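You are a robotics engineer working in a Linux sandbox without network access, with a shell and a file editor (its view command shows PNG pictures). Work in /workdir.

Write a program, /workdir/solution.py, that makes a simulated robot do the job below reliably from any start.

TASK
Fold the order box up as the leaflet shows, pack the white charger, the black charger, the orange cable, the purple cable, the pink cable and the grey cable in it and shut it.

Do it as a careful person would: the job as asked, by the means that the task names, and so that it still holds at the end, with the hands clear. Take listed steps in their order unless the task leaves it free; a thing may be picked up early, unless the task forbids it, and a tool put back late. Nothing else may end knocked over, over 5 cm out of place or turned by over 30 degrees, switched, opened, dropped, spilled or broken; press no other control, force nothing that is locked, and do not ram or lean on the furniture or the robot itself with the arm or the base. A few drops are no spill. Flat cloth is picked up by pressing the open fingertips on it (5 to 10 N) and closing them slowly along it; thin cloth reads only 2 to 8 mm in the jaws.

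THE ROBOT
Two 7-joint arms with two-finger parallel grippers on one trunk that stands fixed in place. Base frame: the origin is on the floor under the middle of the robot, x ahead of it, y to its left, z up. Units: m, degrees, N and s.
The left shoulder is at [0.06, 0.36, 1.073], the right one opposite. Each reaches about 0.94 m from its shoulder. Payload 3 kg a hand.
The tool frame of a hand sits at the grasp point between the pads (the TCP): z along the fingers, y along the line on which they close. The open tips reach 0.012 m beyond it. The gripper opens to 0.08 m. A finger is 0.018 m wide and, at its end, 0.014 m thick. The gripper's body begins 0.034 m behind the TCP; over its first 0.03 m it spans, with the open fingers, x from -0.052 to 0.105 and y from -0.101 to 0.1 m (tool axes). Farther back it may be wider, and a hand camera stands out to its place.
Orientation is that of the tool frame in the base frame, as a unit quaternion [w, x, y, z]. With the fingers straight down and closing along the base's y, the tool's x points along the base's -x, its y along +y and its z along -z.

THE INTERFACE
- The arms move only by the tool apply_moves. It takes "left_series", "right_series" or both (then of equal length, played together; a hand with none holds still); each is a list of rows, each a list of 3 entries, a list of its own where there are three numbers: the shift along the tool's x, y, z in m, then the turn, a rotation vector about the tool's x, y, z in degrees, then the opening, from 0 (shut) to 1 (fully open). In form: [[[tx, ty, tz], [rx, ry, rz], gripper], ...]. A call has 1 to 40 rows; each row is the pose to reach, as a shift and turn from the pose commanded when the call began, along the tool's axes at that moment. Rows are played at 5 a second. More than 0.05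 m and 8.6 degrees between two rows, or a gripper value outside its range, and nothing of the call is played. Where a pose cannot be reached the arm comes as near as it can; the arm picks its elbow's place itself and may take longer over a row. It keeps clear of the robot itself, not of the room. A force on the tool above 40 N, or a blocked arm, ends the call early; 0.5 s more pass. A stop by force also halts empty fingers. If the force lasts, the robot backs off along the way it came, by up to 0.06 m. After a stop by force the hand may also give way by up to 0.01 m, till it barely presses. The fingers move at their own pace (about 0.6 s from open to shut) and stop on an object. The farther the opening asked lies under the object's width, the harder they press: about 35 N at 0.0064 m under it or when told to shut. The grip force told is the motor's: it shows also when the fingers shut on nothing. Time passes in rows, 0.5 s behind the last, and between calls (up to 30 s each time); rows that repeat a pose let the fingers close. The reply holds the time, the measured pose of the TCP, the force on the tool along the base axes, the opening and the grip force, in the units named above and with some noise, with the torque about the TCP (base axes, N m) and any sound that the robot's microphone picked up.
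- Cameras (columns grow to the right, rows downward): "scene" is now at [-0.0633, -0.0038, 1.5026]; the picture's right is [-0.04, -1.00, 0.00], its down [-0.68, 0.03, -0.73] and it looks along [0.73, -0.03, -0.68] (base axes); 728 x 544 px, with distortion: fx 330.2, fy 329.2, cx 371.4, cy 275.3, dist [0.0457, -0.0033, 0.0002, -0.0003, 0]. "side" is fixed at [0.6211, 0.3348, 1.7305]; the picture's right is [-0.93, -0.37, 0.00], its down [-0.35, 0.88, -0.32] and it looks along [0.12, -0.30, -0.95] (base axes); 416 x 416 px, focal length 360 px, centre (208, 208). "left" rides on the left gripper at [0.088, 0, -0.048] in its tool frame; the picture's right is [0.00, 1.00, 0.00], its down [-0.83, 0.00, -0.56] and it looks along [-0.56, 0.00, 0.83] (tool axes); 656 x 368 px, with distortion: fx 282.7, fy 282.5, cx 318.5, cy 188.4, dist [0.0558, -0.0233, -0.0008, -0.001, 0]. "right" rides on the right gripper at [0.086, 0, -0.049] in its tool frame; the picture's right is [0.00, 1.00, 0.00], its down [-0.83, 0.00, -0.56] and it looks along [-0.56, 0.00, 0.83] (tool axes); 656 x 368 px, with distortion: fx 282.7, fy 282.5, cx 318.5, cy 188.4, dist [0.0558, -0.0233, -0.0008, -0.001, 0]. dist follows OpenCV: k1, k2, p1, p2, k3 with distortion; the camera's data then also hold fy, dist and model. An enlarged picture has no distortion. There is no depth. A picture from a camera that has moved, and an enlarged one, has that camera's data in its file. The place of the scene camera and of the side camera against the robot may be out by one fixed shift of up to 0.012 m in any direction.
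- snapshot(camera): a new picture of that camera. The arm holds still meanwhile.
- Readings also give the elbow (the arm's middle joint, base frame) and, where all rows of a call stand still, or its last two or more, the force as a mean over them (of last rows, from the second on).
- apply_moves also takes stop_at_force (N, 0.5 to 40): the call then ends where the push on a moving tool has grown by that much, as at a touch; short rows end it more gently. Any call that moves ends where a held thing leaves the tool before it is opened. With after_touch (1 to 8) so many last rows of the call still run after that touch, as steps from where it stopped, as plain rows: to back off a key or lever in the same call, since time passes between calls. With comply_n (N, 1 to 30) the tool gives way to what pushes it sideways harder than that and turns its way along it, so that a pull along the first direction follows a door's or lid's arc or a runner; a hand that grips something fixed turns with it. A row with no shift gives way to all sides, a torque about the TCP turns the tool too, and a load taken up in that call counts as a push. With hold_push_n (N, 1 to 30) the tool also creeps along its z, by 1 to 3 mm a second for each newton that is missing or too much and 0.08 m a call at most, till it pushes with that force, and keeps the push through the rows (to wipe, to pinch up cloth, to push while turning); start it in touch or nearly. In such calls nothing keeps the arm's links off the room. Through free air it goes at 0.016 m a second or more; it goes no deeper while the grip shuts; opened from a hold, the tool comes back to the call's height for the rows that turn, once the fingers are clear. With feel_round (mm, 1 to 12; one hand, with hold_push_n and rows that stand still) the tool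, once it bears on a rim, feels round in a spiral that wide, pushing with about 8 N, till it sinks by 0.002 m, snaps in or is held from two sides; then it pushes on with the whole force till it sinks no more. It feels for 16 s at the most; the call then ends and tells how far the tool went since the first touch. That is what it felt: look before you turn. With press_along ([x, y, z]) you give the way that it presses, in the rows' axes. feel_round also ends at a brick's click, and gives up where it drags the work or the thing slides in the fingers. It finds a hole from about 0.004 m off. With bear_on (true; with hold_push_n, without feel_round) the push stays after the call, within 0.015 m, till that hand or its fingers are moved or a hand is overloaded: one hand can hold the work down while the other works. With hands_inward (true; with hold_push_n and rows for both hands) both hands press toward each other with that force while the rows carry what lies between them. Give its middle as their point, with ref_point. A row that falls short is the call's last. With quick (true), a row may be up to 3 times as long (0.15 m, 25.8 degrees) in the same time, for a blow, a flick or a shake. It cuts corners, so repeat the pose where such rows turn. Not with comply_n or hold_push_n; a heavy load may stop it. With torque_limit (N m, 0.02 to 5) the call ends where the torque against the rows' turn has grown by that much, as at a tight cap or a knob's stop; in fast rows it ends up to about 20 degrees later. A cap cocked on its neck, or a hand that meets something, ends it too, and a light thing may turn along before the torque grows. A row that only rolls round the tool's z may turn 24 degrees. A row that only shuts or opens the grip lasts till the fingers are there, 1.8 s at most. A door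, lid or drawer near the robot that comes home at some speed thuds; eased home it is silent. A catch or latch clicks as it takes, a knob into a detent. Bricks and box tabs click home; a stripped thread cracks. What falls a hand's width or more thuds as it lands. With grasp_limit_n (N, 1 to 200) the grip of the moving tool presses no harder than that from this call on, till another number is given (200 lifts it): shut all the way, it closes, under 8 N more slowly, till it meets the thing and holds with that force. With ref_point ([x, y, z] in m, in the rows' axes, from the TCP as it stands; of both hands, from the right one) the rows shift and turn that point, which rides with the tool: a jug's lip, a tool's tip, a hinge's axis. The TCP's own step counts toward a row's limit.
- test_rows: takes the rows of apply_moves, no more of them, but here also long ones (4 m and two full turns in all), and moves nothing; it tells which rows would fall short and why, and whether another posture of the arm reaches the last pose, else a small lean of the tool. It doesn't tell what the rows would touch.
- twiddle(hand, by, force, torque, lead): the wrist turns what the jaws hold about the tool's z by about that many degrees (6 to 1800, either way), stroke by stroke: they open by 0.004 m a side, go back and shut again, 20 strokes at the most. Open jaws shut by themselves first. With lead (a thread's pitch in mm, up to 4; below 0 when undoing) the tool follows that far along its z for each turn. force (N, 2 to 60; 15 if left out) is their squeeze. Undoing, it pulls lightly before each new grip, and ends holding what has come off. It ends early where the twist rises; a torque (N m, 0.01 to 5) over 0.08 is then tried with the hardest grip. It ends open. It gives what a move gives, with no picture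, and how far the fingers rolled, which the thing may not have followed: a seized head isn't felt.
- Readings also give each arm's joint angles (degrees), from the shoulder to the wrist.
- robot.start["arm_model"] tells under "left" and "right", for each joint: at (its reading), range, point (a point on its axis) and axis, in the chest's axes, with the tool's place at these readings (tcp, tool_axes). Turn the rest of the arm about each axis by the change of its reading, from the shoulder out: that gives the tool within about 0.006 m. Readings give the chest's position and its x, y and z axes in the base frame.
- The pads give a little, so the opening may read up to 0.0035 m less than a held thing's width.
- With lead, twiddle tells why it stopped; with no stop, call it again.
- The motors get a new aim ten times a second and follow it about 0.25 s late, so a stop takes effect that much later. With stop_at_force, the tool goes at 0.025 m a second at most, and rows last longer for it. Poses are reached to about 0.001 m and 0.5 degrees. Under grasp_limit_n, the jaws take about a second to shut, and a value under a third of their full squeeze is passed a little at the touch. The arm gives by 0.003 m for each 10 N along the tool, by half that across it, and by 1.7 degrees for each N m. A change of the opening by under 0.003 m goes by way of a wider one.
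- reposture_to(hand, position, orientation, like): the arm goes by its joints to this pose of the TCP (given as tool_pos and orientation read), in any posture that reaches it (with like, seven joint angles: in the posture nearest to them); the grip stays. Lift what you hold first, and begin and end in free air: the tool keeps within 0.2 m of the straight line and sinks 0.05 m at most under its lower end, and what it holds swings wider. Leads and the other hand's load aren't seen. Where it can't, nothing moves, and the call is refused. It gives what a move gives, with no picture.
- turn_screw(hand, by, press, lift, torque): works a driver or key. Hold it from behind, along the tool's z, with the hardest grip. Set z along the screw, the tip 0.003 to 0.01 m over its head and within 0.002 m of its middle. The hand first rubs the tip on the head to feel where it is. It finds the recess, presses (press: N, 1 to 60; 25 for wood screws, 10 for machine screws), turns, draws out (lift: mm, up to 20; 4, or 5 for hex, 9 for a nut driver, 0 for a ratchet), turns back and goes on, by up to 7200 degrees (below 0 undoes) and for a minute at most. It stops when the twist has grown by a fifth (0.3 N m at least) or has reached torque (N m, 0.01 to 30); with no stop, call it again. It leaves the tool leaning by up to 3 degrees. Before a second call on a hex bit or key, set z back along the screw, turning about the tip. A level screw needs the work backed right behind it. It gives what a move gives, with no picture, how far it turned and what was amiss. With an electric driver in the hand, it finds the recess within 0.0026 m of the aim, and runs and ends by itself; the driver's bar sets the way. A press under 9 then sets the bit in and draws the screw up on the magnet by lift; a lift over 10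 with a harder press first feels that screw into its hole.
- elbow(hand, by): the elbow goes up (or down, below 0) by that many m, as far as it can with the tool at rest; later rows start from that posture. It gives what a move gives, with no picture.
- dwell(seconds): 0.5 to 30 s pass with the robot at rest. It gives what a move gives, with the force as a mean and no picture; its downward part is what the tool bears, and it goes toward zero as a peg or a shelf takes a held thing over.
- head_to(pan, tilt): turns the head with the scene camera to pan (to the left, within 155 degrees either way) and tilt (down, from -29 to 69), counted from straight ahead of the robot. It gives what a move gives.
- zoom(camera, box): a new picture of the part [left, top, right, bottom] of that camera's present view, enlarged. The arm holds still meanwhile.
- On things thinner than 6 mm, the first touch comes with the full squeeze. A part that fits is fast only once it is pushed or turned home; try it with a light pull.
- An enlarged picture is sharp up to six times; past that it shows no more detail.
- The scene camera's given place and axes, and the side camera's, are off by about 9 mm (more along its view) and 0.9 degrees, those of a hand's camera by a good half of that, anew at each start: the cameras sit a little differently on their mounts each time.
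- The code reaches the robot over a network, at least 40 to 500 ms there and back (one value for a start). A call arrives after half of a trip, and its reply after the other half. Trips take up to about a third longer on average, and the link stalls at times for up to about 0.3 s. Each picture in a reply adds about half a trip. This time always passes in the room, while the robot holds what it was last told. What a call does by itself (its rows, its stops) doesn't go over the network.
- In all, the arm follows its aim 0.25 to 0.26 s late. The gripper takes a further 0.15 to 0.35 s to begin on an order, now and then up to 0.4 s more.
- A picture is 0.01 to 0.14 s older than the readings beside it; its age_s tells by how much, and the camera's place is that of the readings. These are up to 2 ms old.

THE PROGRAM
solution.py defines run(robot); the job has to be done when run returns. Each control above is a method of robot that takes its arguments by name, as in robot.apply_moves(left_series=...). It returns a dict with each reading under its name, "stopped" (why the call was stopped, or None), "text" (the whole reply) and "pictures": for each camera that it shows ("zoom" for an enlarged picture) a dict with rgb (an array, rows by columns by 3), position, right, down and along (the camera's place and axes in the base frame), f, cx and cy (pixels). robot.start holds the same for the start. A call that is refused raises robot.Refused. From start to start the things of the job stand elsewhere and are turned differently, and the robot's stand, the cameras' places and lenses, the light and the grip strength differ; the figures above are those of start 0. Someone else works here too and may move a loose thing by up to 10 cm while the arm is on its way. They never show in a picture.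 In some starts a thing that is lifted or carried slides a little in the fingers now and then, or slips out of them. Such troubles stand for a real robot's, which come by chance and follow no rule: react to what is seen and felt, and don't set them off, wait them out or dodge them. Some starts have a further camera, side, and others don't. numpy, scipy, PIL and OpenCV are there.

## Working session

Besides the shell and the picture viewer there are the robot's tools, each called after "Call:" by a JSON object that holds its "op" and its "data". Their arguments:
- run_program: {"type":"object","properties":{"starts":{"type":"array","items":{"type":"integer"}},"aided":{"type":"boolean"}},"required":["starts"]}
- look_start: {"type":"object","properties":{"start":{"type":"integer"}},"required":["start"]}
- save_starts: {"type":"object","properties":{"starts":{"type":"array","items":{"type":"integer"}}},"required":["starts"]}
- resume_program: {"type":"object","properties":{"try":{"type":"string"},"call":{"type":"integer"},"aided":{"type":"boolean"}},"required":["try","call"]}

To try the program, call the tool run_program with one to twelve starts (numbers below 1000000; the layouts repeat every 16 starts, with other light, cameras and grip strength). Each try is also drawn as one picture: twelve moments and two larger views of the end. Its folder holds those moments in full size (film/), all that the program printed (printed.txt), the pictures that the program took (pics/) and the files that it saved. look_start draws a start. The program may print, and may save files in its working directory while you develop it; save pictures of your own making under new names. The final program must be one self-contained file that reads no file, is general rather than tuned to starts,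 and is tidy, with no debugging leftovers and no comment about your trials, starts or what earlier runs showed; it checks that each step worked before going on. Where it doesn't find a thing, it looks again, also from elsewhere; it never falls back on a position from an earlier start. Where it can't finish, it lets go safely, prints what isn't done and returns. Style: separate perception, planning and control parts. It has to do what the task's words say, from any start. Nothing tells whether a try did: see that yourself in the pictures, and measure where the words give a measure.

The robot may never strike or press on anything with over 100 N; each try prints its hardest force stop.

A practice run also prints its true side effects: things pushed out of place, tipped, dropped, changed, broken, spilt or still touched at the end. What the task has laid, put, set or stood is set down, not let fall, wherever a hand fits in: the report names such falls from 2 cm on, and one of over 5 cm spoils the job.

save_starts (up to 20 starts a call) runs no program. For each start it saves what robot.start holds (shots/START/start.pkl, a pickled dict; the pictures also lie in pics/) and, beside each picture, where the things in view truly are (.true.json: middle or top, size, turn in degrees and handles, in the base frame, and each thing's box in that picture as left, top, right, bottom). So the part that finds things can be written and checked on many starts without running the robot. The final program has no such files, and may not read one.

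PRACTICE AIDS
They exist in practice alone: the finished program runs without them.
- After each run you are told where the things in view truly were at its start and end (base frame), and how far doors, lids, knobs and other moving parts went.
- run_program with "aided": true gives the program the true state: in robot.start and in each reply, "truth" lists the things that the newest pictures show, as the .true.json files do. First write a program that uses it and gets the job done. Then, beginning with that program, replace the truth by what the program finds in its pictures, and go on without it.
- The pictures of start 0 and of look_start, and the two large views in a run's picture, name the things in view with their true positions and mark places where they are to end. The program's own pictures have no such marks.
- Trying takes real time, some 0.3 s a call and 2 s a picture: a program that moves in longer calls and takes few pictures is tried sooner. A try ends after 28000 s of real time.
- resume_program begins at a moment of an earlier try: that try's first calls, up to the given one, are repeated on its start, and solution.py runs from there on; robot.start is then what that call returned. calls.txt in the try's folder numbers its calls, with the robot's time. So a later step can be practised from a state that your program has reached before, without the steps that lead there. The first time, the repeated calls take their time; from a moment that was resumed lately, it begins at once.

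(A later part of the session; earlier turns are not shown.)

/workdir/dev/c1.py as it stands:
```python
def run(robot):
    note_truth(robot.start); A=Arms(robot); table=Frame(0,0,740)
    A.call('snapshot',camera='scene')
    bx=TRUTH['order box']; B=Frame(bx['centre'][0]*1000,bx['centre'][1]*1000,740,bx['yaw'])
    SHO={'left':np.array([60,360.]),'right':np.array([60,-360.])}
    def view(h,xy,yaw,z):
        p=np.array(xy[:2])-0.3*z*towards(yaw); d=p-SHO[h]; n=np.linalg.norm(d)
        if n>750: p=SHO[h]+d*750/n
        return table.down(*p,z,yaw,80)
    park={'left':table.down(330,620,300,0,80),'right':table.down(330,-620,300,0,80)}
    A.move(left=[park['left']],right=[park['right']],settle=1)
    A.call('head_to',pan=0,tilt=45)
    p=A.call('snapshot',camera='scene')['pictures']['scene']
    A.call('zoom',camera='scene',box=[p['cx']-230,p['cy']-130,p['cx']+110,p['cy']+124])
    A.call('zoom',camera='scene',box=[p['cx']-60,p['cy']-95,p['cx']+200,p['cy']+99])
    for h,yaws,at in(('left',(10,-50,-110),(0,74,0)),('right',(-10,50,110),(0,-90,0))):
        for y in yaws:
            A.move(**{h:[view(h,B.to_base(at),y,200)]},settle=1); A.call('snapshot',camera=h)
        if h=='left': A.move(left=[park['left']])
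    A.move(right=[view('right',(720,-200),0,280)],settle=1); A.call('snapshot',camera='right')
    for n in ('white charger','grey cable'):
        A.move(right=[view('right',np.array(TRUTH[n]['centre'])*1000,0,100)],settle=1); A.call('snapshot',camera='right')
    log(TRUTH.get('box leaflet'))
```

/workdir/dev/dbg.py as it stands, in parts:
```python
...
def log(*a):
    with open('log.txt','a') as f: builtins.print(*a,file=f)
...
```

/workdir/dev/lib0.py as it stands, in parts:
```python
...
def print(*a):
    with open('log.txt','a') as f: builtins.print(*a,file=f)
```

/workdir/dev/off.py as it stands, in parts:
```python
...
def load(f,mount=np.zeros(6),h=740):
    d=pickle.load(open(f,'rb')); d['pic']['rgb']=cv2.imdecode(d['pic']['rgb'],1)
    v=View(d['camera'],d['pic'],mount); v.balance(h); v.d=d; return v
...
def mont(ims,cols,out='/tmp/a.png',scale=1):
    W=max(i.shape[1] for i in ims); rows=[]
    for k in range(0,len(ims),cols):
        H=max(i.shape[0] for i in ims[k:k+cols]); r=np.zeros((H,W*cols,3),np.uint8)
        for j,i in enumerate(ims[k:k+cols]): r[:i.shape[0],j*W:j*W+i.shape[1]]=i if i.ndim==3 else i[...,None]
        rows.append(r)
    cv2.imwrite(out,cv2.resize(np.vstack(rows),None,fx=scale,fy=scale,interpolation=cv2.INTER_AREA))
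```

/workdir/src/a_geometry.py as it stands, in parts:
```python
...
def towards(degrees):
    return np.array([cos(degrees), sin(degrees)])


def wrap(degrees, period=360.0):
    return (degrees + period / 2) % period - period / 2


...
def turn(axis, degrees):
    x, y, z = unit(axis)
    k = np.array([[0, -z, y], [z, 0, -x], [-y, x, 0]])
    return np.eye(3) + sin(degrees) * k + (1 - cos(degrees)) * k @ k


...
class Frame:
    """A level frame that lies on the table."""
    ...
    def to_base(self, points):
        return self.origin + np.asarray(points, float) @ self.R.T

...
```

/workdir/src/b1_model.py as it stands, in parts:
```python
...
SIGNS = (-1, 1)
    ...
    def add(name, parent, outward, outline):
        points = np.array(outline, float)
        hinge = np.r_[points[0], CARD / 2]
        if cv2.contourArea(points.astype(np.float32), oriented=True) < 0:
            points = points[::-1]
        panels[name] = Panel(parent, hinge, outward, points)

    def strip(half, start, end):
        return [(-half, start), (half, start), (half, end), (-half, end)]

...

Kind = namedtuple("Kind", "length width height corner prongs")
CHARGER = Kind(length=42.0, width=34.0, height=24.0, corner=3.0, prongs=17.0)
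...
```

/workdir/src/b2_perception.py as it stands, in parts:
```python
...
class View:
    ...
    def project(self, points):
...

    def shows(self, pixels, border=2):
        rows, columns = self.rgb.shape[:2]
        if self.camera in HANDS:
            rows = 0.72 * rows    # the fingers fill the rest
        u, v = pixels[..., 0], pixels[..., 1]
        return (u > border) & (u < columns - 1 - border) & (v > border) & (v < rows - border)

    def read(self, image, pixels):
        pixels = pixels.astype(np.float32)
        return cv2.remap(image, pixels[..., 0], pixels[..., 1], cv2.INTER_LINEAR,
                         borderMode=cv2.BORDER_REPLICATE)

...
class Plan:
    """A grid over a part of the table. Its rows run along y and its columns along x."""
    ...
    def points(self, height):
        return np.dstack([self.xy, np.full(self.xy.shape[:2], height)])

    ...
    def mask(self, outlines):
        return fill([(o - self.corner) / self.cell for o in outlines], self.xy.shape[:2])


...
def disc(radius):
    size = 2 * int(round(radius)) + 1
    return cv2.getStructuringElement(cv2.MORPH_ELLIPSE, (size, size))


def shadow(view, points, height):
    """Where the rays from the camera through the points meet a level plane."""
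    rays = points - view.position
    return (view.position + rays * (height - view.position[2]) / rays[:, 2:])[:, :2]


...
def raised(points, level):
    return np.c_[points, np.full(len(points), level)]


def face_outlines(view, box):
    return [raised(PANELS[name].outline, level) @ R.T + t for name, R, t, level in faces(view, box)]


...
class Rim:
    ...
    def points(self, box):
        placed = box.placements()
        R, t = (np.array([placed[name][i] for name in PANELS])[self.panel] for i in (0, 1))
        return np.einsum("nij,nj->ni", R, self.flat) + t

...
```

View /tmp/a.png

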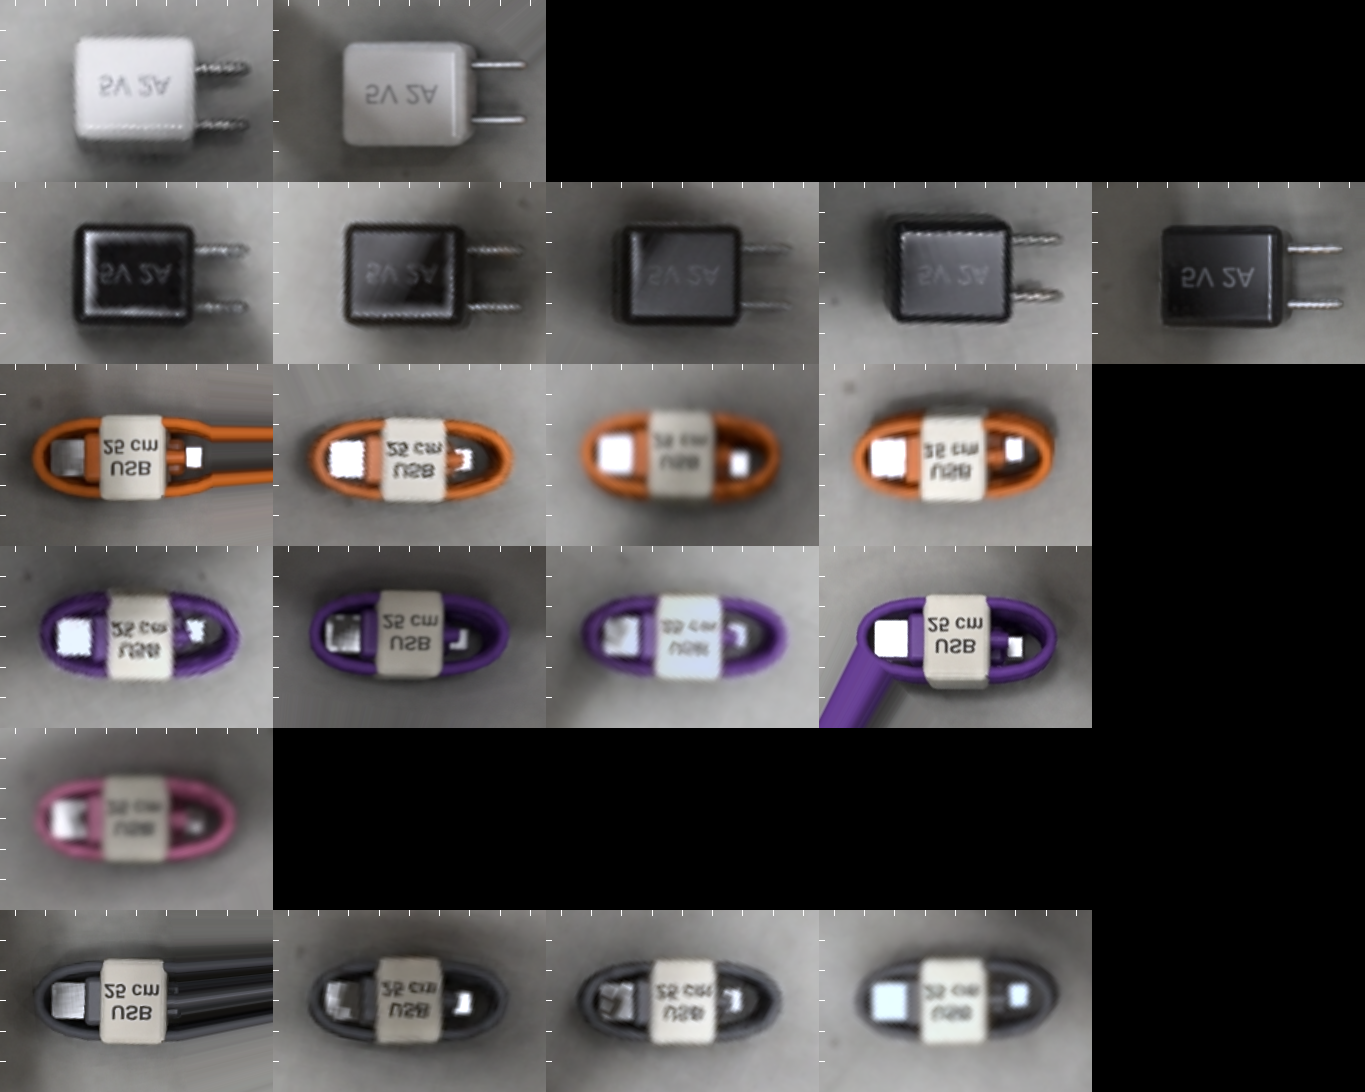

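```bash
cd /workdir && python3 - <<'E'
p='src/b1_model.py'; s=open(p).read()
a=s.index('Kind = namedtuple')
s=s[:a]+'''def oval(length, width, squareness, middle=(0, 0)):
    circle = towards(np.arange(7.5, 360, 15)).T
    return np.sign(circle) * abs(circle) ** (2 / squareness) * [length / 2, width / 2] + middle


Kind = namedtuple("Kind", "length width height body prongs")
CHARGER = Kind(40.0, 34.0, 24.0, oval(40, 34, 14), [oval(18, 3.5, 8, (28, 9.5 * s)) for s in SIGNS])
CABLE = Kind(66.0, 27.0, 18.0, oval(66, 26, 2.6), [])
BAND = oval(21, 27.5, 20)
GOODS = {"white charger": CHARGER, "black charger": CHARGER, "orange cable": CABLE,
         "purple cable": CABLE, "pink cable": CABLE, "grey cable": CABLE}


class Item(namedtuple("Item", "name xy yaw")):
    """A charger or a cable: the middle of its body, and where its prongs point."""

    @property
    def kind(self):
        return GOODS[self.name]

    def place(self, points):
        return self.xy + np.asarray(points) @ turn(Z, self.yaw)[:2, :2].T

    def outline(self):
        return self.place(np.concatenate([self.kind.body, *self.kind.prongs]))


'''
open(p,'w').write(s)
E
cat > src/b3_items.py <<'E'
# ======================================================================================
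# Perception: the goods and the table
# ======================================================================================

# Lightness, redness and blueness against the table, for the sides and for the top.
LOOKS = {"white charger": [(-0.3, 0.0, 0.0), (0.25, 0.0, 0.0)],
         "black charger": [(-1.6, 0.0, 0.0), (-1.2, 0.0, 0.1)],
         "orange cable": [(-1.0, 1.0, -1.0), (-0.7, 1.0, -1.0)],
         "purple cable": [(-1.1, 0.8, 1.3), (-0.8, 0.8, 1.3)],
         "pink cable": [(-0.6, 1.0, 0.5), (-0.3, 1.0, 0.5)],
         "grey cable": [(-1.3, 0.0, 0.0), (-1.0, 0.0, 0.1)],
         "band": [(-0.4, 0.0, -0.1), (0.1, 0.0, -0.1)],
         "prong": [(-0.5, 0.0, 0.0), (-0.4, 0.0, 0.0)]}
BLUR, SURROUND, PATCH = 1.2, 8.0, 62.0


def tones(colour):
    red, green, blue = cv2.split(np.log(np.clip(colour, 0, 1.5) + 0.06))
    return cv2.merge([(red + green + blue) / 3, 1.8 * (red - green), 1.8 * (blue - green)])


def details(image, cell):
    """Leaves out both the grain and the soft shadows."""
    return (cv2.GaussianBlur(image, (0, 0), BLUR / cell)
            - cv2.GaussianBlur(image, (0, 0), SURROUND / cell))


def paint(item, slant, cell, looks=LOOKS):
    """The item in a plan view in which each mm of height shifts a point by `slant`.

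    Gives its details and a weight for each cell; the plugs, which glint, count little.
    """
    half = cell * (PATCH // cell + 0.25)
    patch = Plan((-half, half + cell / 4), (-half, half + cell / 4), cell / 2)
    item, kind = item._replace(xy=np.zeros(2)), item.kind
    if kind is CHARGER:
        parts = [(item.name, kind.body, 0, 22)] + [("prong", p, 10, 12) for p in kind.prongs]
    else:
        parts = [(item.name, kind.body, 0, 16), ("band", BAND, 0, 18)]
    image = np.zeros(patch.xy.shape[:2] + (3,), np.float32)
    for z in range(0, 24, 2):
        for name, outline, low, high in parts:
            if low <= z <= high:
                spots = item.place(outline) + slant * (z - kind.height / 2) - patch.corner
                cv2.fillConvexPoly(image, np.round(spots / patch.cell * 8).astype(np.int32),
                                   looks[name][z == high], shift=3)
    lift = slant * kind.height / 2
    weight = patch.mask([np.r_[item.outline() + lift, item.outline() - lift]])
    weight = cv2.dilate(weight, disc(6 / patch.cell)).astype(np.float32)
    if kind is CABLE:
        weight -= 0.9 * patch.mask([item.place(oval(15, 14, 4, (21 * s, 0))) + 0.6 * lift
                                    for s in SIGNS])
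    image, weight = (cv2.resize(a, None, fx=0.5, fy=0.5, interpolation=cv2.INTER_AREA)
                     for a in (image, weight))
    return details(image, cell), weight


def match_item(view, name, height, plan, yaws):
    """For each cell the best yaw of the item, and how alike it looks there (1 at most)."""
    level = height + GOODS[name].height / 2
    pixels = view.project(plan.points(level))
    zoom = np.linalg.norm(pixels[1:, 1:] - pixels[:-1, :-1], axis=-1).mean()
    colour = cv2.GaussianBlur(view.colour, (0, 0), float(np.clip(0.3 * zoom, 0.3, 2.0)))
    seen = details(tones(view.read(colour, pixels)), plan.cell)
    energy = np.sum(seen ** 2, axis=2)
    slant = (plan.xy.mean((0, 1)) - view.position[:2]) / (view.position[2] - level)
    scores = []
    for yaw in yaws:
        pattern, weight = paint(Item(name, None, yaw), slant, plan.cell)
        common = sum(cv2.filter2D(a, -1, b * weight)
                     for a, b in zip(cv2.split(seen), cv2.split(pattern)))
        scores.append(2 * common / (cv2.filter2D(energy, -1, weight)
                                    + np.sum(pattern ** 2 * weight[..., None])))
    return (np.asarray(yaws, float)[np.argmax(scores, axis=0)],
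            np.where(view.shows(pixels, 12), np.max(scores, axis=0), -1.0))


def peak(scores):
    return np.unravel_index(np.argmax(scores), scores.shape)


def refine_item(view, item, height):
    plan = Plan(item.xy[0] + [-70, 70], item.xy[1] + [-70, 70], 1.0)
    yaws = item.yaw + np.arange(-14, 15, 2.0)
    yaws, scores = match_item(view, item.name, height, plan,
                              np.r_[yaws, yaws + 180] if item.kind.prongs else yaws)
    at = peak(np.where(np.linalg.norm(plan.xy - item.xy, axis=-1) < 8, scores, -1.0))
    return Item(item.name, plan.xy[at], wrap(yaws[at])), float(scores[at])


def find_items(view, names, height, x_range, y_range, barred=None):
    """Those of the named items that show within the ranges, each with its likeness."""
    plan = Plan(np.add(x_range, (-60, 60)), np.add(y_range, (-60, 60)), 2.0)
    free = np.zeros(plan.xy.shape[:2], bool)
    free[30:-30, 30:-30] = True
    if barred is not None:
        free &= ~barred(plan.xy)
    maps = {name: match_item(view, name, height, plan,
                             range(0, 360 if GOODS[name].prongs else 180, 15)) for name in names}
    found = {}
    while maps:
        name = max(maps, key=lambda n: np.max(maps[n][1], where=free, initial=-1.0))
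        yaws, scores = maps.pop(name)
        at = peak(np.where(free, scores, -1.0))
        item, score = refine_item(view, Item(name, plan.xy[at], yaws[at]), height)
        if score > ALIKE:
            found[name] = item, score
            free &= cv2.dilate(plan.mask([item.outline()]), disc(5)) == 0
    return found


ALIKE = 0.0
E
cat > dev/t5.py <<'E'
exec(open('dev/off.py').read())
keys=[(n,k) for n in LOOKS for k in (0,1)]
for sel in ((3,),(7,8,9,10,11,12)):
  AtA=np.eye(len(keys))*1e-3; Atb=np.zeros((len(keys),3))
  for run in sorted(glob.glob('runs/04[34]*')):
    c=pickle.load(open(run+'/cal.pk','rb'))
    fs=sorted(glob.glob(run+'/v*.pkl')); TR=pickle.load(open(fs[-1],'rb'))['truth']
    for k in sel:
        f=fs[k]; v=load(f,c[f.split('_')[-1][:-4]])
        for n in GOODS:
            t=TR[n]; xy=np.array(t['centre'][:2])*1000-8.5*towards(t['yaw'])*(GOODS[n] is CHARGER)
            if not v.shows(v.project(np.r_[xy,750]),45): continue
            lv=740+GOODS[n].height/2; sl=(xy-v.position[:2])/(v.position[2]-lv)
            if np.linalg.norm(sl)>1.5: continue
            it=Item(n,xy,t['yaw'])
            if k==3: it,_=refine_item(v,it,740)
            plan=Plan(it.xy[0]+[-62,62.5],it.xy[1]+[-62,62.5],1.0)
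            seen=details(tones(v.read(v.colour,v.project(plan.points(lv)))),1.0)
            A=np.zeros((seen.shape[0]*seen.shape[1],len(keys)))
            for j,key in enumerate(keys):
                if key[0] not in(n,'band','prong'): continue
                lk={m:[(float((m,q)==key),)*3 for q in(0,1)] for m in LOOKS}
                p,w=paint(it,sl,1.0,lk); A[:,j]=p[...,0].ravel()
            w=w.ravel(); AtA+=A.T@(A*w[:,None]); Atb+=A.T@(seen.reshape(-1,3)*w[:,None])
  sol=np.linalg.solve(AtA,Atb)
  for i,n in enumerate(LOOKS): print(n,sol[2*i],sol[2*i+1])
E
time python3 dev/t5.py
```

```text
white charger [-0.3   0.01 -0.01] [ 0.34 -0.03  0.07]
black charger [-1.08  0.04 -0.07] [-0.95  0.03  0.02]
orange cable [-0.88  0.92 -1.11] [-0.45  0.84 -0.94]
purple cable [-0.93  0.59  1.  ] [-0.58  0.6   1.04]
pink cable [-0.55  0.77  0.38] [-0.18  0.72  0.39]
grey cable [-1.    0.01  0.03] [-0.67 -0.    0.06]
band [-0.27  0.04 -0.09] [ 0.37 -0.02 -0.  ]
prong [-0.31  0.01 -0.01] [-0.18  0.01  0.  ]
white charger [-0.25  0.01  0.  ] [ 0.35 -0.02  0.05]
black charger [-0.77  0.02 -0.03] [-0.74  0.02  0.06]
orange cable [-0.74  0.74 -0.87] [-0.47  0.85 -1.01]
purple cable [-0.79  0.46  0.8 ] [-0.54  0.56  0.99]
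pink cable [-0.49  0.67  0.35] [-0.15  0.78  0.44]
grey cable [-0.78 -0.01  0.05] [-0.61 -0.01  0.07]
band [-0.29  0.03 -0.08] [ 0.4  -0.02 -0.02]
prong [-0.41  0.01 -0.03] [-0.06  0.    0.03]
real	0m24.820s
user	0m24.788s
sys	0m0.099s
```

```bash
cd /workdir && python3 - <<'E'
p='src/b3_items.py'; s=open(p).read()
a=s.index('LOOKS = {'); b=s.index('BLUR, SURROUND')
s=s[:a]+'''LOOKS = {"white charger": [(-0.3, 0.0, 0.0), (0.35, 0.0, 0.05)],
         "black charger": [(-1.0, 0.0, 0.0), (-0.9, 0.0, 0.05)],
         "orange cable": [(-0.85, 0.85, -1.0), (-0.45, 0.85, -1.0)],
         "purple cable": [(-0.9, 0.55, 0.95), (-0.55, 0.6, 1.0)],
         "pink cable": [(-0.55, 0.75, 0.4), (-0.15, 0.75, 0.4)],
         "grey cable": [(-0.9, 0.0, 0.05), (-0.65, 0.0, 0.05)],
         "band": [(-0.3, 0.05, -0.1), (0.4, 0.0, 0.0)],
         "prong": [(-0.4, 0.0, 0.0), (-0.2, 0.0, 0.0)]}
'''+s[b:]
open(p,'w').write(s)
E
cat > dev/t2.py <<'E'
exec(open('dev/off.py').read())
cv2.setNumThreads(1)
from multiprocessing import Pool
def one(run):
    out=[]
    c=pickle.load(open(run+'/cal.pk','rb'))
    fs=sorted(glob.glob(run+'/v*.pkl')); TR=pickle.load(open(fs[-1],'rb'))['truth']
    for k in (3,10,11,12):
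        f=fs[k]; v=load(f,c[f.split('_')[-1][:-4]]); t0=time.time()
        F=find_items(v,GOODS,740,(520,980),(-520,200)); dt=time.time()-t0
        P=np.array([TR[n]['centre'][:2] for n in GOODS])*1000
        G=find_items(v,['white charger','black charger','grey cable','orange cable'],740,(520,980),(-520,200),lambda xy: np.linalg.norm(xy[...,None,:]-P,axis=-1).min(-1)<45) if k<12 else {}
        for n in GOODS:
            t=TR[n]; xy=np.array(t['centre'][:2])*1000
            if not v.shows(v.project(np.r_[xy,750]),35): continue
            it,sc=F[n]
            e=it.xy+8.5*towards(it.yaw)*(it.kind is CHARGER)-xy; ey=wrap(it.yaw-t['yaw'],360 if it.kind is CHARGER else 180)
            out.append(((min(k,11),n),(*e,ey,sc,G.get(n,(0,0))[1],dt)))
            if np.linalg.norm(e)>4 or abs(ey)>6: print(f[5:],n,e,ey,round(sc,2))
    return out
res={}
for o in Pool(2).map(one,sorted(glob.glob('runs/04[34]*'))):
    for k,v in o: res.setdefault(k,[]).append(v)
for k,v in sorted(res.items()):
    v=np.array(v); print(k,len(v),'med',np.median(v[:,:3],0),'mad',np.median(abs(v[:,:3]),0),'score',np.percentile(v[:,3],[0,50]),'false',np.percentile(v[:,4],[75,100]),v[:,5].mean().round(1))
E
time python3 dev/t2.py
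```

```text
043_start0/v006_scene.pkl white charger [2.77 2.96] 2.0 0.76
043_start0/v006_scene.pkl black charger [5.6  0.67] 1.0 0.79
043_start0/v006_scene.pkl orange cable [5. 0.] 1.0 0.83
043_start0/v006_scene.pkl purple cable [5. 1.] 0.0 0.83
043_start0/v006_scene.pkl pink cable [5. 3.] 1.0 0.77
043_start0/v021_right.pkl black charger [10.38 11.34] -87.0 0.66
043_start0/v023_right.pkl white charger [-4.14  1.43] 10.0 0.53
043_start0/v025_right.pkl black charger [-0.5   2.85] -7.0 0.37
043_start1/v006_scene.pkl black charger [-1.62 18.34] 178.0 0.75
043_start1/v021_right.pkl black charger [-3.2  18.21] -178.0 0.81
043_start1/v023_right.pkl black charger [ 4.2  -2.21] 2.0 0.85
043_start6/v006_scene.pkl white charger [ -2.2  -16.21] 179.0 0.75
043_start6/v021_right.pkl black charger [ 182.57 -307.86] -62.0 0.27
043_start6/v023_right.pkl white charger [ 2.49 -5.3 ] -78.0 0.48
043_start7/v006_scene.pkl black charger [ -5.46 -15.77] -180.0 0.81
043_start7/v023_right.pkl white charger [ 7.5  16.21] 179.0 0.64
043_start7/v025_right.pkl black charger [-12.46 -13.51] 164.0 0.46
044_start12/v006_scene.pkl black charger [-16.25   5.36] 92.0 0.67
044_start12/v021_right.pkl black charger [-14.91   3.99] 82.0 0.44
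044_start12/v023_right.pkl grey cable [31.  8.] -80.0 0.42
044_start12/v025_right.pkl black charger [ -6.27 -12.64] -92.0 0.6
044_start8/v006_scene.pkl white charger [17.77  8.46] -180.0 0.8
044_start8/v021_right.pkl white charger [15.77  7.46] -180.0 0.84
044_start9/v021_right.pkl black charger [17.64 -8.73] -180.0 0.57
043_start2/v006_scene.pkl orange cable [ 5. -2.] 0.0 0.78
043_start2/v021_right.pkl black charger [  8.51 -81.44] -175.0 0.19
043_start2/v021_right.pkl orange cable [31. 19.] -46.0 0.53
043_start2/v021_right.pkl grey cable [-31.  82.] -85.0 0.51
043_start2/v023_right.pkl pink cable [ 4. -1.] 1.0 0.7
043_start2/v025_right.pkl orange cable [ 0. -6.] -4.0 0.28
043_start3/v006_scene.pkl white charger [  2.  -17.5] -179.0 0.72
043_start3/v006_scene.pkl orange cable [ 4. -1.] 0.0 0.78
043_start3/v006_scene.pkl purple cable [ 5. -1.] -1.0 0.83
043_start3/v023_right.pkl white charger [  2.3  -17.49] -177.0 0.77
043_start4/v006_scene.pkl white charger [  5.46 -15.77] -179.0 0.75
043_start4/v021_right.pkl black charger [-2.15  0.5 ] -15.0 0.49
043_start4/v023_right.pkl white charger [  7.46 -15.77] -179.0 0.8
043_start4/v023_right.pkl grey cable [-4.  2.] 4.0 0.57
043_start5/v006_scene.pkl white charger [  7.73 -16.64] -180.0 0.72
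043_start5/v023_right.pkl white charger [ 9.04 -3.23] -97.0 0.51
044_start10/v006_scene.pkl white charger [  8.99 -16.51] -180.0 0.8
044_start10/v021_right.pkl white charger [  8.99 -16.51] -180.0 0.84
044_start10/v023_right.pkl white charger [ 0.25 -4.95] 6.0 0.55
044_start10/v023_right.pkl grey cable [ -1. -10.] 0.0 0.19
044_start10/v025_right.pkl orange cable [-1. -3.] 9.0 0.52
044_start10/v025_right.pkl grey cable [-1. -9.] 9.0 0.25
044_start11/v006_scene.pkl white charger [ 3.62 17.34] -179.0 0.74
044_start11/v021_right.pkl white charger [ 2.62 16.34] -179.0 0.84
044_start11/v025_right.pkl white charger [ 5.62 19.34] -179.0 0.65
044_start11/v025_right.pkl black charger [13.04 -8.44] 91.0 0.71
044_start15/v006_scene.pkl white charger [13.8  14.22] -180.0 0.74
044_start15/v006_scene.pkl black charger [3.96 1.77] 1.0 0.78
044_start15/v021_right.pkl white charger [11.8  13.22] -180.0 0.86
044_start15/v023_right.pkl white charger [11.01 15.01] 178.0 0.67
044_start15/v025_right.pkl white charger [ 8.12 14.79] -174.0 0.55
044_start15/v025_right.pkl black charger [14.49  5.13] -87.0 0.6
(3, 'black charger') 16 med [2.34 0.44 1.  ] mad [2.58 0.95 2.  ] score [0.67 0.78] false [0.49 0.52] 3.0
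(3, 'grey cable') 16 med [1. 1. 1.] mad [1.5 1.  1. ] score [0.81 0.84] false [0.39 0.41] 3.0
(3, 'orange cable') 16 med [2. 0. 0.] mad [2. 1. 0.] score [0.77 0.8 ] false [0.41 0.5 ] 3.0
(3, 'pink cable') 16 med [ 2.  0. -1.] mad [2. 1. 1.] score [0.76 0.78] false [0. 0.] 3.0
(3, 'purple cable') 16 med [2.  0.  0.5] mad [2.5 0.  1. ] score [0.78 0.83] false [0. 0.] 3.0
(3, 'white charger') 16 med [ 1.86  0.78 -0.5 ] mad [ 2.48  5.71 91.  ] score [0.71 0.75] false [0.51 0.64] 3.0
(10, 'black charger') 13 med [ 1.6   0.73 -2.  ] mad [ 2.15  1.42 15.  ] score [0.19 0.66] false [0.28 0.34] 3.0
(10, 'grey cable') 12 med [0.  0.5 0. ] mad [0. 1. 1.] score [0.51 0.84] false [0.34 0.38] 3.0
(10, 'orange cable') 14 med [0. 0. 0.] mad [1. 1. 1.] score [0.53 0.81] false [0.36 0.46] 3.0
(10, 'pink cable') 12 med [0.  0.5 0. ] mad [0. 1. 1.] score [0.75 0.8 ] false [0. 0.] 3.0
(10, 'purple cable') 12 med [ 1.  0. -1.] mad [1. 1. 1.] score [0.78 0.85] false [0. 0.] 3.0
(10, 'white charger') 13 med [-0.73 -0.05  0.  ] mad [1.25 1.87 3.  ] score [0.79 0.84] false [0.45 0.5 ] 3.0
(11, 'black charger') 10 med [ 1.05 -1.16  1.5 ] mad [3.56 2.53 4.5 ] score [0.37 0.65] false [0.   0.28] 3.0
(11, 'grey cable') 16 med [0. 0. 1.] mad [1. 1. 2.] score [0.19 0.73] false [0.05 0.34] 3.0
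(11, 'orange cable') 8 med [ 0.  -0.5  0. ] mad [0.5 1.5 0.5] score [0.28 0.73] false [0.32 0.49] 3.0
(11, 'pink cable') 5 med [1. 0. 0.] mad [1. 1. 0.] score [0.7  0.74] false [0. 0.] 3.0
(11, 'purple cable') 4 med [0.5 0.  1. ] mad [0.5 0.5 1. ] score [0.66 0.75] false [0. 0.] 3.1
(11, 'white charger') 13 med [ 2.49 -0.88 -3.  ] mad [ 4.14  5.3  97.  ] score [0.48 0.64] false [0.23 0.36] 3.0
real	2m32.094s
user	4m59.689s
sys	0m1.130s
```

```bash
cd /workdir && cat > dev/t3.py <<'E'
exec(open('dev/off.py').read())
ims=[]
for s,k,n in [(s,3,'white charger') for s in(8,3,10,11)]+[(s,3,'black charger') for s in(1,7,12)]+[(s,10,'black charger') for s in(0,6,12,9,2,4)]+[(6,11,'white charger'),(5,11,'white charger'),(11,12,'black charger'),(15,12,'black charger'),(10,12,'grey cable'),(2,10,'orange cable'),(2,10,'grey cable'),(12,11,'grey cable')]:
    run=glob.glob(f'runs/04[34]_start{s}')[0]
    c=pickle.load(open(run+'/cal.pk','rb'))
    fs=sorted(glob.glob(run+'/v*.pkl')); TR=pickle.load(open(fs[-1],'rb'))['truth']
    f=fs[k]; v=load(f,c[f.split('_')[-1][:-4]])
    t=TR[n]; xy=np.array(t['centre'][:2])*1000-8.5*towards(t['yaw'])*(GOODS[n] is CHARGER)
    plan=Plan(xy[0]+[-55,55],xy[1]+[-55,55],0.55); lv=740+GOODS[n].height/2
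    col=plan.of(v,v.colour,lv); im=np.clip(col*190,0,255).astype(np.uint8)[:,:,::-1].copy()
    o=cv2.convexHull(Item(n,xy,t['yaw']).outline().astype(np.float32))[:,0]; cv2.polylines(im,[np.round((o-plan.corner)/plan.cell*8).astype(np.int32)],True,(0,0,255),1,cv2.LINE_AA,3)
    cv2.putText(im,f"{s} {k} {t['yaw']}",(2,12),0,0.45,(0,255,255))
    ims+=[im]
mont(ims,7)
E
python3 dev/t3.py
```

```text
(no output)
```

View /tmp/a.png

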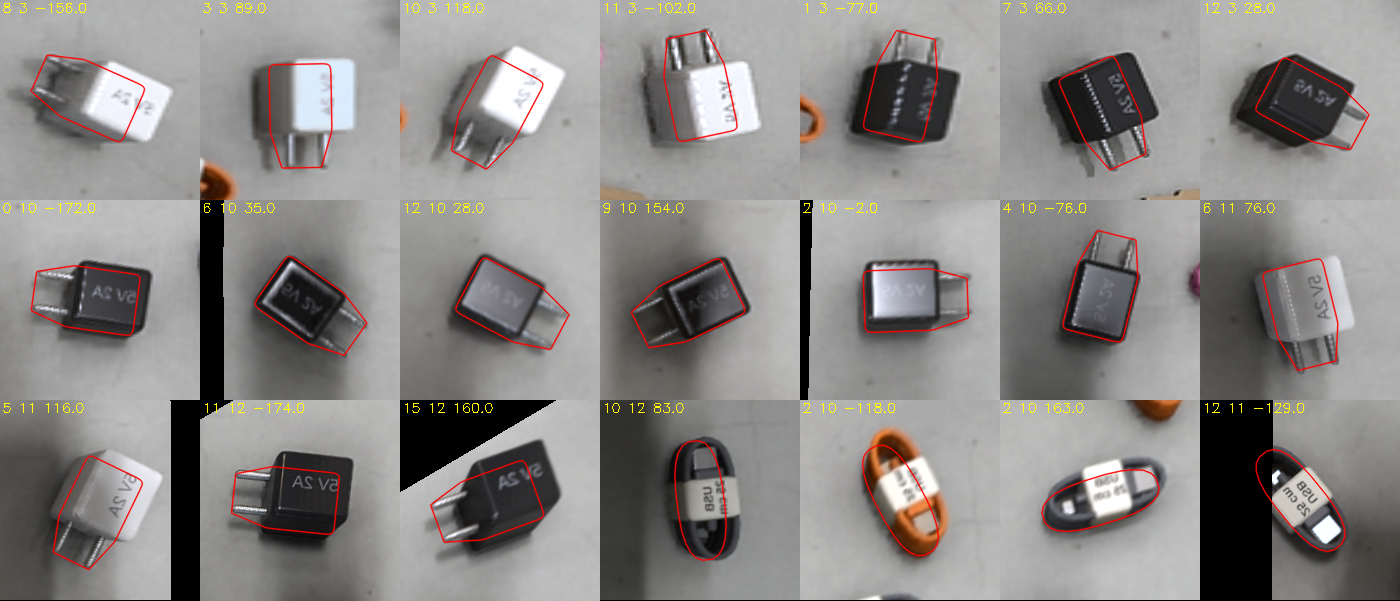

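```bash
cd /workdir && python3 - <<'E'
p='src/b3_items.py'; s=open(p).read()
s=s.replace('''(0.4, 0.0, 0.0)],
         "prong": [(-0.4, 0.0, 0.0), (-0.2, 0.0, 0.0)]}''','''(0.4, 0.0, 0.0)]}''')
s=s.replace('BLUR, SURROUND, PATCH = 1.2, 8.0, 62.0','BLUR, SURROUND, PATCH = 1.2, 8.0, 56.0')
s=s.replace('''    if kind is CHARGER:
        parts = [(item.name, kind.body, 0, 22)] + [("prong", p, 10, 12) for p in kind.prongs]
    else:
        parts = [(item.name, kind.body, 0, 16), ("band", BAND, 0, 18)]
''','''    parts = [(item.name, kind.body, kind.height - 2)]
    if kind is CABLE:
        parts.append(("band", BAND, kind.height))
''')
s=s.replace('''        for name, outline, low, high in parts:
            if low <= z <= high:''','''        for name, outline, top in parts:
            if z <= top:''').replace('[z == high]','[z == top]')
s=s.replace('''    lift = slant * kind.height / 2
    weight = patch.mask([np.r_[item.outline() + lift, item.outline() - lift]])
''','''    body, lift = item.place(kind.body), slant * kind.height / 2
    weight = patch.mask([np.r_[body + lift, body - lift]])
''')
s=s.replace('''    slant = (plan.xy.mean((0, 1)) - view.position[:2]) / (view.position[2] - level)
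''','''    slant = view.slant(plan.xy.mean((0, 1)), level)
''')
a=s.index('def refine_item'); b=s.index('def find_items')
s=s[:a]+'''def prong_contrast(view, item, height):
    """How clearly two thin lines, light or dark, show where the prongs should be."""
    level = height + item.kind.height / 2
    patch = Plan((22, 37), (-18, 18.1), 0.5)
    pixels = view.project(np.dstack([item.place(patch.xy), patch.points(level)[..., 2]]))
    light = tones(view.read(view.colour, pixels))[..., 0]
    lines = abs(cv2.GaussianBlur(light, (0, 0), 3.0, sigmaY=1.2)
                - cv2.GaussianBlur(light, (0, 0), 3.0, sigmaY=4.0))
    lift = view.slant(item.xy, level) @ turn(Z, item.yaw)[:2, :2] * item.kind.height / 2
    body = item.kind.body * 1.18
    clear = patch.mask([np.r_[body + lift, body - lift]]) == 0
    strips = [clear & (patch.mask([prong]) > 0) for prong in item.kind.prongs]
    return sum(lines[strip].sum() / (strip.sum() + 25) for strip in strips)


def refine_item(view, item, height):
    """The item's exact place near the given one, and its likeness."""
    plan = Plan(item.xy[0] + [-64, 64], item.xy[1] + [-64, 64], 1.0)
    near = np.linalg.norm(plan.xy - item.xy, axis=-1) < 8
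    for _ in range(2):
        yaws, scores = match_item(view, item.name, height, plan, item.yaw + np.arange(-14, 15, 2))
        at = peak(np.where(near, scores, -1.0))
        item = Item(item.name, plan.xy[at], yaws[at])
        if not item.kind.prongs:
            break
        quarters = max(range(0, 360, 90), key=lambda more: prong_contrast(
            view, item._replace(yaw=item.yaw + more), height))
        item = item._replace(yaw=wrap(item.yaw + quarters))
        if quarters % 180 == 0:
            break
    return item, float(scores[at])


'''+s[b:]
s=s.replace('''plan,
                             range(0, 360 if GOODS[name].prongs else 180, 15)) for''','''plan, range(0, 180, 15)) for''')
open(p,'w').write(s)
p='src/b2_perception.py'; s=open(p).read()
s=s.replace('''    def shows(self''','''    def slant(self, xy, level):
        """How far a point there seems to shift on that level for each mm of its height."""
        return (xy - self.position[:2]) / (self.position[2] - level)

    def shows(self''')
open(p,'w').write(s)
E
cat > dev/t2.py <<'E'
exec(open('dev/off.py').read())
cv2.setNumThreads(1)
from multiprocessing import Pool
def one(run):
    out=[]
    c=pickle.load(open(run+'/cal.pk','rb'))
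    fs=sorted(glob.glob(run+'/v*.pkl')); TR=pickle.load(open(fs[-1],'rb'))['truth']
    for k in (3,4,5,6,7,8,9,10,11,12):
        f=fs[k]; v=load(f,c[f.split('_')[-1][:-4]])
        if k==3: F=find_items(v,GOODS,740,(520,980),(-520,200))
        for n in GOODS:
            t=TR[n]; xy=np.array(t['centre'][:2])*1000
            if not v.shows(v.project(np.r_[xy,750]),35): continue
            if k>3:
                if not 0.6<np.linalg.norm(v.slant(xy,750))<1.2: continue
                F=find_items(v,[n],740,xy[0]+[-50,50],xy[1]+[-50,50])
            it,sc=F[n]
            e=it.xy+8.5*towards(it.yaw)*(it.kind is CHARGER)-xy; ey=wrap(it.yaw-t['yaw'],360 if it.kind is CHARGER else 180)
            out.append(((min(k,4),n),(*e,ey,sc)))
            if np.linalg.norm(e)>6 or abs(ey)>6: print(f[5:],n,e,ey,round(sc,2))
    return out
res={}
for o in Pool(2).map(one,sorted(glob.glob('runs/04[34]*'))):
    for k,v in o: res.setdefault(k,[]).append(v)
for k,v in sorted(res.items()):
    v=np.array(v); print(k,len(v),'med',np.median(v[:,:3],0),'mad',np.median(abs(v[:,:3]),0),'score',np.percentile(v[:,3],[0,10,50]))
E
time python3 dev/t2.py
```

```text
043_start0/v023_right.pkl white charger [-7.82  0.12] 5.0 0.52
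043_start1/v006_scene.pkl white charger [9.2  8.21] -89.0 0.52
044_start11/v006_scene.pkl black charger [12.89  9.45] -102.0 0.54
044_start15/v006_scene.pkl black charger [ 10.8  -11.21] 95.0 0.49
043_start2/v015_right.pkl black charger [ 1.45 -7.89] -4.0 0.53
043_start6/v023_right.pkl white charger [-10.23   1.31] 2.0 0.48
044_start13/v006_scene.pkl white charger [ 3.27 -8.64] 89.0 0.57
044_start8/v006_scene.pkl white charger [4.01 9.51] -86.0 0.6
(3, 'black charger') 16 med [ 1.71  0.52 -0.5 ] mad [2.34 1.27 2.  ] score [0.49 0.61 0.75]
(3, 'grey cable') 16 med [1. 1. 1.] mad [1.5 1.  1. ] score [0.81 0.83 0.84]
(3, 'orange cable') 16 med [2. 0. 0.] mad [2. 1. 0.] score [0.77 0.78 0.8 ]
(3, 'pink cable') 16 med [ 2.  0. -1.] mad [2. 1. 1.] score [0.76 0.77 0.78]
(3, 'purple cable') 16 med [2.  0.  0.5] mad [2.5 0.  1. ] score [0.78 0.8  0.83]
(3, 'white charger') 16 med [0.83 0.92 0.5 ] mad [1.23 1.57 1.  ] score [0.52 0.59 0.75]
(4, 'black charger') 15 med [ 1.49 -0.58  0.  ] mad [1.64 0.73 1.  ] score [0.53 0.74 0.78]
(4, 'grey cable') 26 med [0. 0. 0.] mad [1. 1. 0.] score [0.74 0.79 0.83]
(4, 'orange cable') 23 med [1. 0. 0.] mad [1. 1. 0.] score [0.7  0.76 0.8 ]
(4, 'pink cable') 19 med [1. 0. 0.] mad [1. 1. 1.] score [0.71 0.75 0.78]
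(4, 'purple cable') 10 med [ 1. -1.  0.] mad [1. 1. 1.] score [0.77 0.78 0.8 ]
(4, 'white charger') 35 med [-0.21  0.28  1.  ] mad [0.99 1.2  1.  ] score [0.48 0.64 0.81]
real	0m38.187s
user	1m14.268s
sys	0m0.475s
```

```bash
cd /workdir && python3 - <<'E'
p='src/b3_items.py'; s=open(p).read()
a=s.index('def refine_item'); b=s.index('def find_items')
s=s[:a]+'''def refine_item(view, item, height):
    """The item's exact place near the given one, and its likeness."""
    plan = Plan(item.xy[0] + [-64, 64], item.xy[1] + [-64, 64], 1.0)
    near = np.linalg.norm(plan.xy - item.xy, axis=-1) < 8
    options = []
    for quarter in (0, 90) if item.kind.prongs else (0,):
        yaws, scores = match_item(view, item.name, height, plan,
                                  item.yaw + quarter + np.arange(-14, 15, 2))
        at = peak(np.where(near, scores, -1.0))
        for half in (0, 180):
            option = Item(item.name, plan.xy[at], wrap(yaws[at] + half))
            prongs = prong_contrast(view, option, height) if item.kind.prongs else 0.0
            options.append((scores[at] + prongs, option, float(scores[at])))
    return max(options, key=lambda option: option[0])[1:]


'''+s[b:]
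open(p,'w').write(s)
E
time python3 dev/t2.py | grep -v cable
```

```text
043_start2/v015_right.pkl black charger [ 1.45 -7.89] -4.0 0.53
043_start6/v023_right.pkl white charger [-10.23   1.31] 2.0 0.48
044_start8/v006_scene.pkl white charger [17.77  8.46] -180.0 0.8
043_start0/v023_right.pkl white charger [-7.82  0.12] 5.0 0.52
044_start11/v006_scene.pkl black charger [19.48  1.59] 178.0 0.72
(3, 'black charger') 16 med [1.71 0.86 0.  ] mad [2.34 1.27 2.  ] score [0.68 0.69 0.75]
(3, 'white charger') 16 med [0.73 0.57 1.  ] mad [0.96 1.27 1.  ] score [0.69 0.72 0.76]
(4, 'black charger') 15 med [ 1.49 -0.58  0.  ] mad [1.64 0.73 1.  ] score [0.53 0.74 0.78]
(4, 'white charger') 35 med [-0.21  0.28  1.  ] mad [0.99 1.2  1.  ] score [0.48 0.64 0.81]
real	0m41.875s
user	1m21.627s
sys	0m0.475s
```

```bash
cd /workdir && python3 - <<'E'
p='src/b3_items.py'; s=open(p).read()
a=s.index('    clear = patch.mask('); b=s.index('def refine_item')
s=s[:a]+'''    clear = ((1.0 - patch.mask([np.r_[body, body + lift]]))
             * (1 - 0.75 * patch.mask([np.r_[body, body - lift]])))
    strips = [clear * patch.mask([prong]) for prong in item.kind.prongs]
    return sum(np.sum(lines * strip) / (strip.sum() + 25) for strip in strips)


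'''+s[b:]
open(p,'w').write(s)
E
time python3 dev/t2.py | grep -v cable
```

```text
043_start2/v015_right.pkl black charger [ 1.45 -7.89] -4.0 0.53
043_start6/v023_right.pkl white charger [-10.23   1.31] 2.0 0.48
043_start0/v023_right.pkl white charger [-7.82  0.12] 5.0 0.52
(3, 'black charger') 16 med [ 1.71  0.57 -0.5 ] mad [2.3  1.05 2.  ] score [0.68 0.69 0.75]
(3, 'white charger') 16 med [0.73 0.57 1.  ] mad [0.96 1.27 1.  ] score [0.69 0.72 0.76]
(4, 'black charger') 15 med [ 1.49 -0.58  0.  ] mad [1.64 0.73 1.  ] score [0.53 0.74 0.78]
(4, 'white charger') 35 med [-0.21  0.28  1.  ] mad [0.99 1.2  1.  ] score [0.48 0.64 0.81]
real	0m42.059s
user	1m22.476s
sys	0m0.403s
```

```bash
cd /workdir && python3 - <<'E'
p='src/b3_items.py'; s=open(p).read()
s=s.replace('''

ALIKE = 0.0
''','''

class Table:
    """What else is on the table, and where its near edge runs."""

    def __init__(self, views, box, items):
        self.frame = Frame(0, 0, box.frame.origin[2])
        self.plan = plan = Plan((440, 1100), (-620, 520), 3.0)
        height = self.frame.origin[2]
        bare, other, dark = np.zeros((3,) + plan.xy.shape[:2], bool)
        for view in views:
            seen = tones(plan.of(view, cv2.GaussianBlur(view.colour, (0, 0), 0.8), height, 1.0))
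            shown = view.shows(view.project(plan.points(height)), 8)
            known = [shadow(view, outline, height) for outline in face_outlines(view, box)]
            known += [np.r_[item.outline(), shadow(view, raised(item.outline(), height + 24), height)]
                      for item in items]
            shown &= cv2.dilate(plan.mask(known), disc(5)) == 0
            light = seen[..., 0]
            odd = ((light < -0.75) | (np.linalg.norm(seen[..., 1:], axis=2) > 0.3)
                   | (abs(light - cv2.GaussianBlur(light, (0, 0), 1.6)) > 0.075))
            other |= shown & odd
            bare |= shown & ~odd
            dark |= shown & (light < -0.6)
        rows = dark[:, :60].any(axis=1) & bare[:, :70].any(axis=1)
        self.edge = plan.xy[0, 60, 0] - plan.cell * np.median(np.argmax(dark[rows, 59::-1], axis=1))
        _, labels, stats, _ = cv2.connectedComponentsWithStats(other.astype(np.uint8))
        other &= (stats[labels, cv2.CC_STAT_AREA] > 25) & (plan.xy[..., 0] > self.edge + 45)
        self.other = cv2.morphologyEx(other.astype(np.uint8), cv2.MORPH_CLOSE, disc(15))
        self.room = cv2.distanceTransform(1 - self.other, cv2.DIST_L2, 5) * plan.cell

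    def clearance(self, points):
        """How far the points are from the other things on the table."""
        cells = np.round((np.asarray(points)[..., :2] - self.plan.corner) / self.plan.cell)
        cells = np.clip(cells, 0, np.array(self.room.shape[::-1]) - 1).astype(int)
        return self.room[cells[..., 1], cells[..., 0]]


''')
s=s.replace('BLUR, SURROUND, PATCH = 1.2, 8.0, 56.0','BLUR, SURROUND, PATCH = 1.2, 8.0, 56.0\nALIKE = 0.6')
open(p,'w').write(s)
E
cat > dev/t6.py <<'E'
exec(open('dev/off.py').read())
ims=[]; L={}
for s in range(16):
    run=glob.glob(f'runs/04[34]_start{s}')[0]
    c=pickle.load(open(run+'/cal.pk','rb')); b=Box(Frame(*c['o'],c['yaw']),{})
    fs=sorted(glob.glob(run+'/v*.pkl')); TR=pickle.load(open(fs[-1],'rb'))['truth']
    items=[Item(n,np.array(TR[n]['centre'][:2])*1000-8.5*towards(TR[n]['yaw'])*(GOODS[n] is CHARGER),TR[n]['yaw']) for n in GOODS]
    V=[load(f,c['scene']) for f in fs[2:4]]
    T=Table(V,b,items); L[s]=(c,items and [tuple(i) for i in items],T.other,T.edge,TR.get('box leaflet'))
    col=np.maximum(*[T.plan.of(v,v.colour,740) for v in V]); im=np.clip(col*190,0,255).astype(np.uint8)[:,:,::-1].copy()
    im[T.other>0,2]=255; im[:,int((T.edge-440)/3)]=(0,255,0)
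    lf=TR.get('box leaflet')
    if lf:
        o=Frame(lf['centre'][0]*1000,lf['centre'][1]*1000,0,lf['yaw']).to_base(np.array([[1,1,0],[1,-1,0],[-1,-1,0],[-1,1,0]])*lf['size']*500)[:,:2]
        cv2.polylines(im,[((o-T.plan.corner)/3).astype(np.int32)],True,(255,0,0),1)
    im=im.transpose(1,0,2)[::-1,::-1].copy(); cv2.putText(im,f'{s} edge {T.edge:.0f}',(3,214),0,0.5,(0,255,255)); ims.append(im)
mont(ims,4); pickle.dump(L,open('dev/layouts.pk','wb'))
E
python3 dev/t6.py
```

```text
(no output)
```

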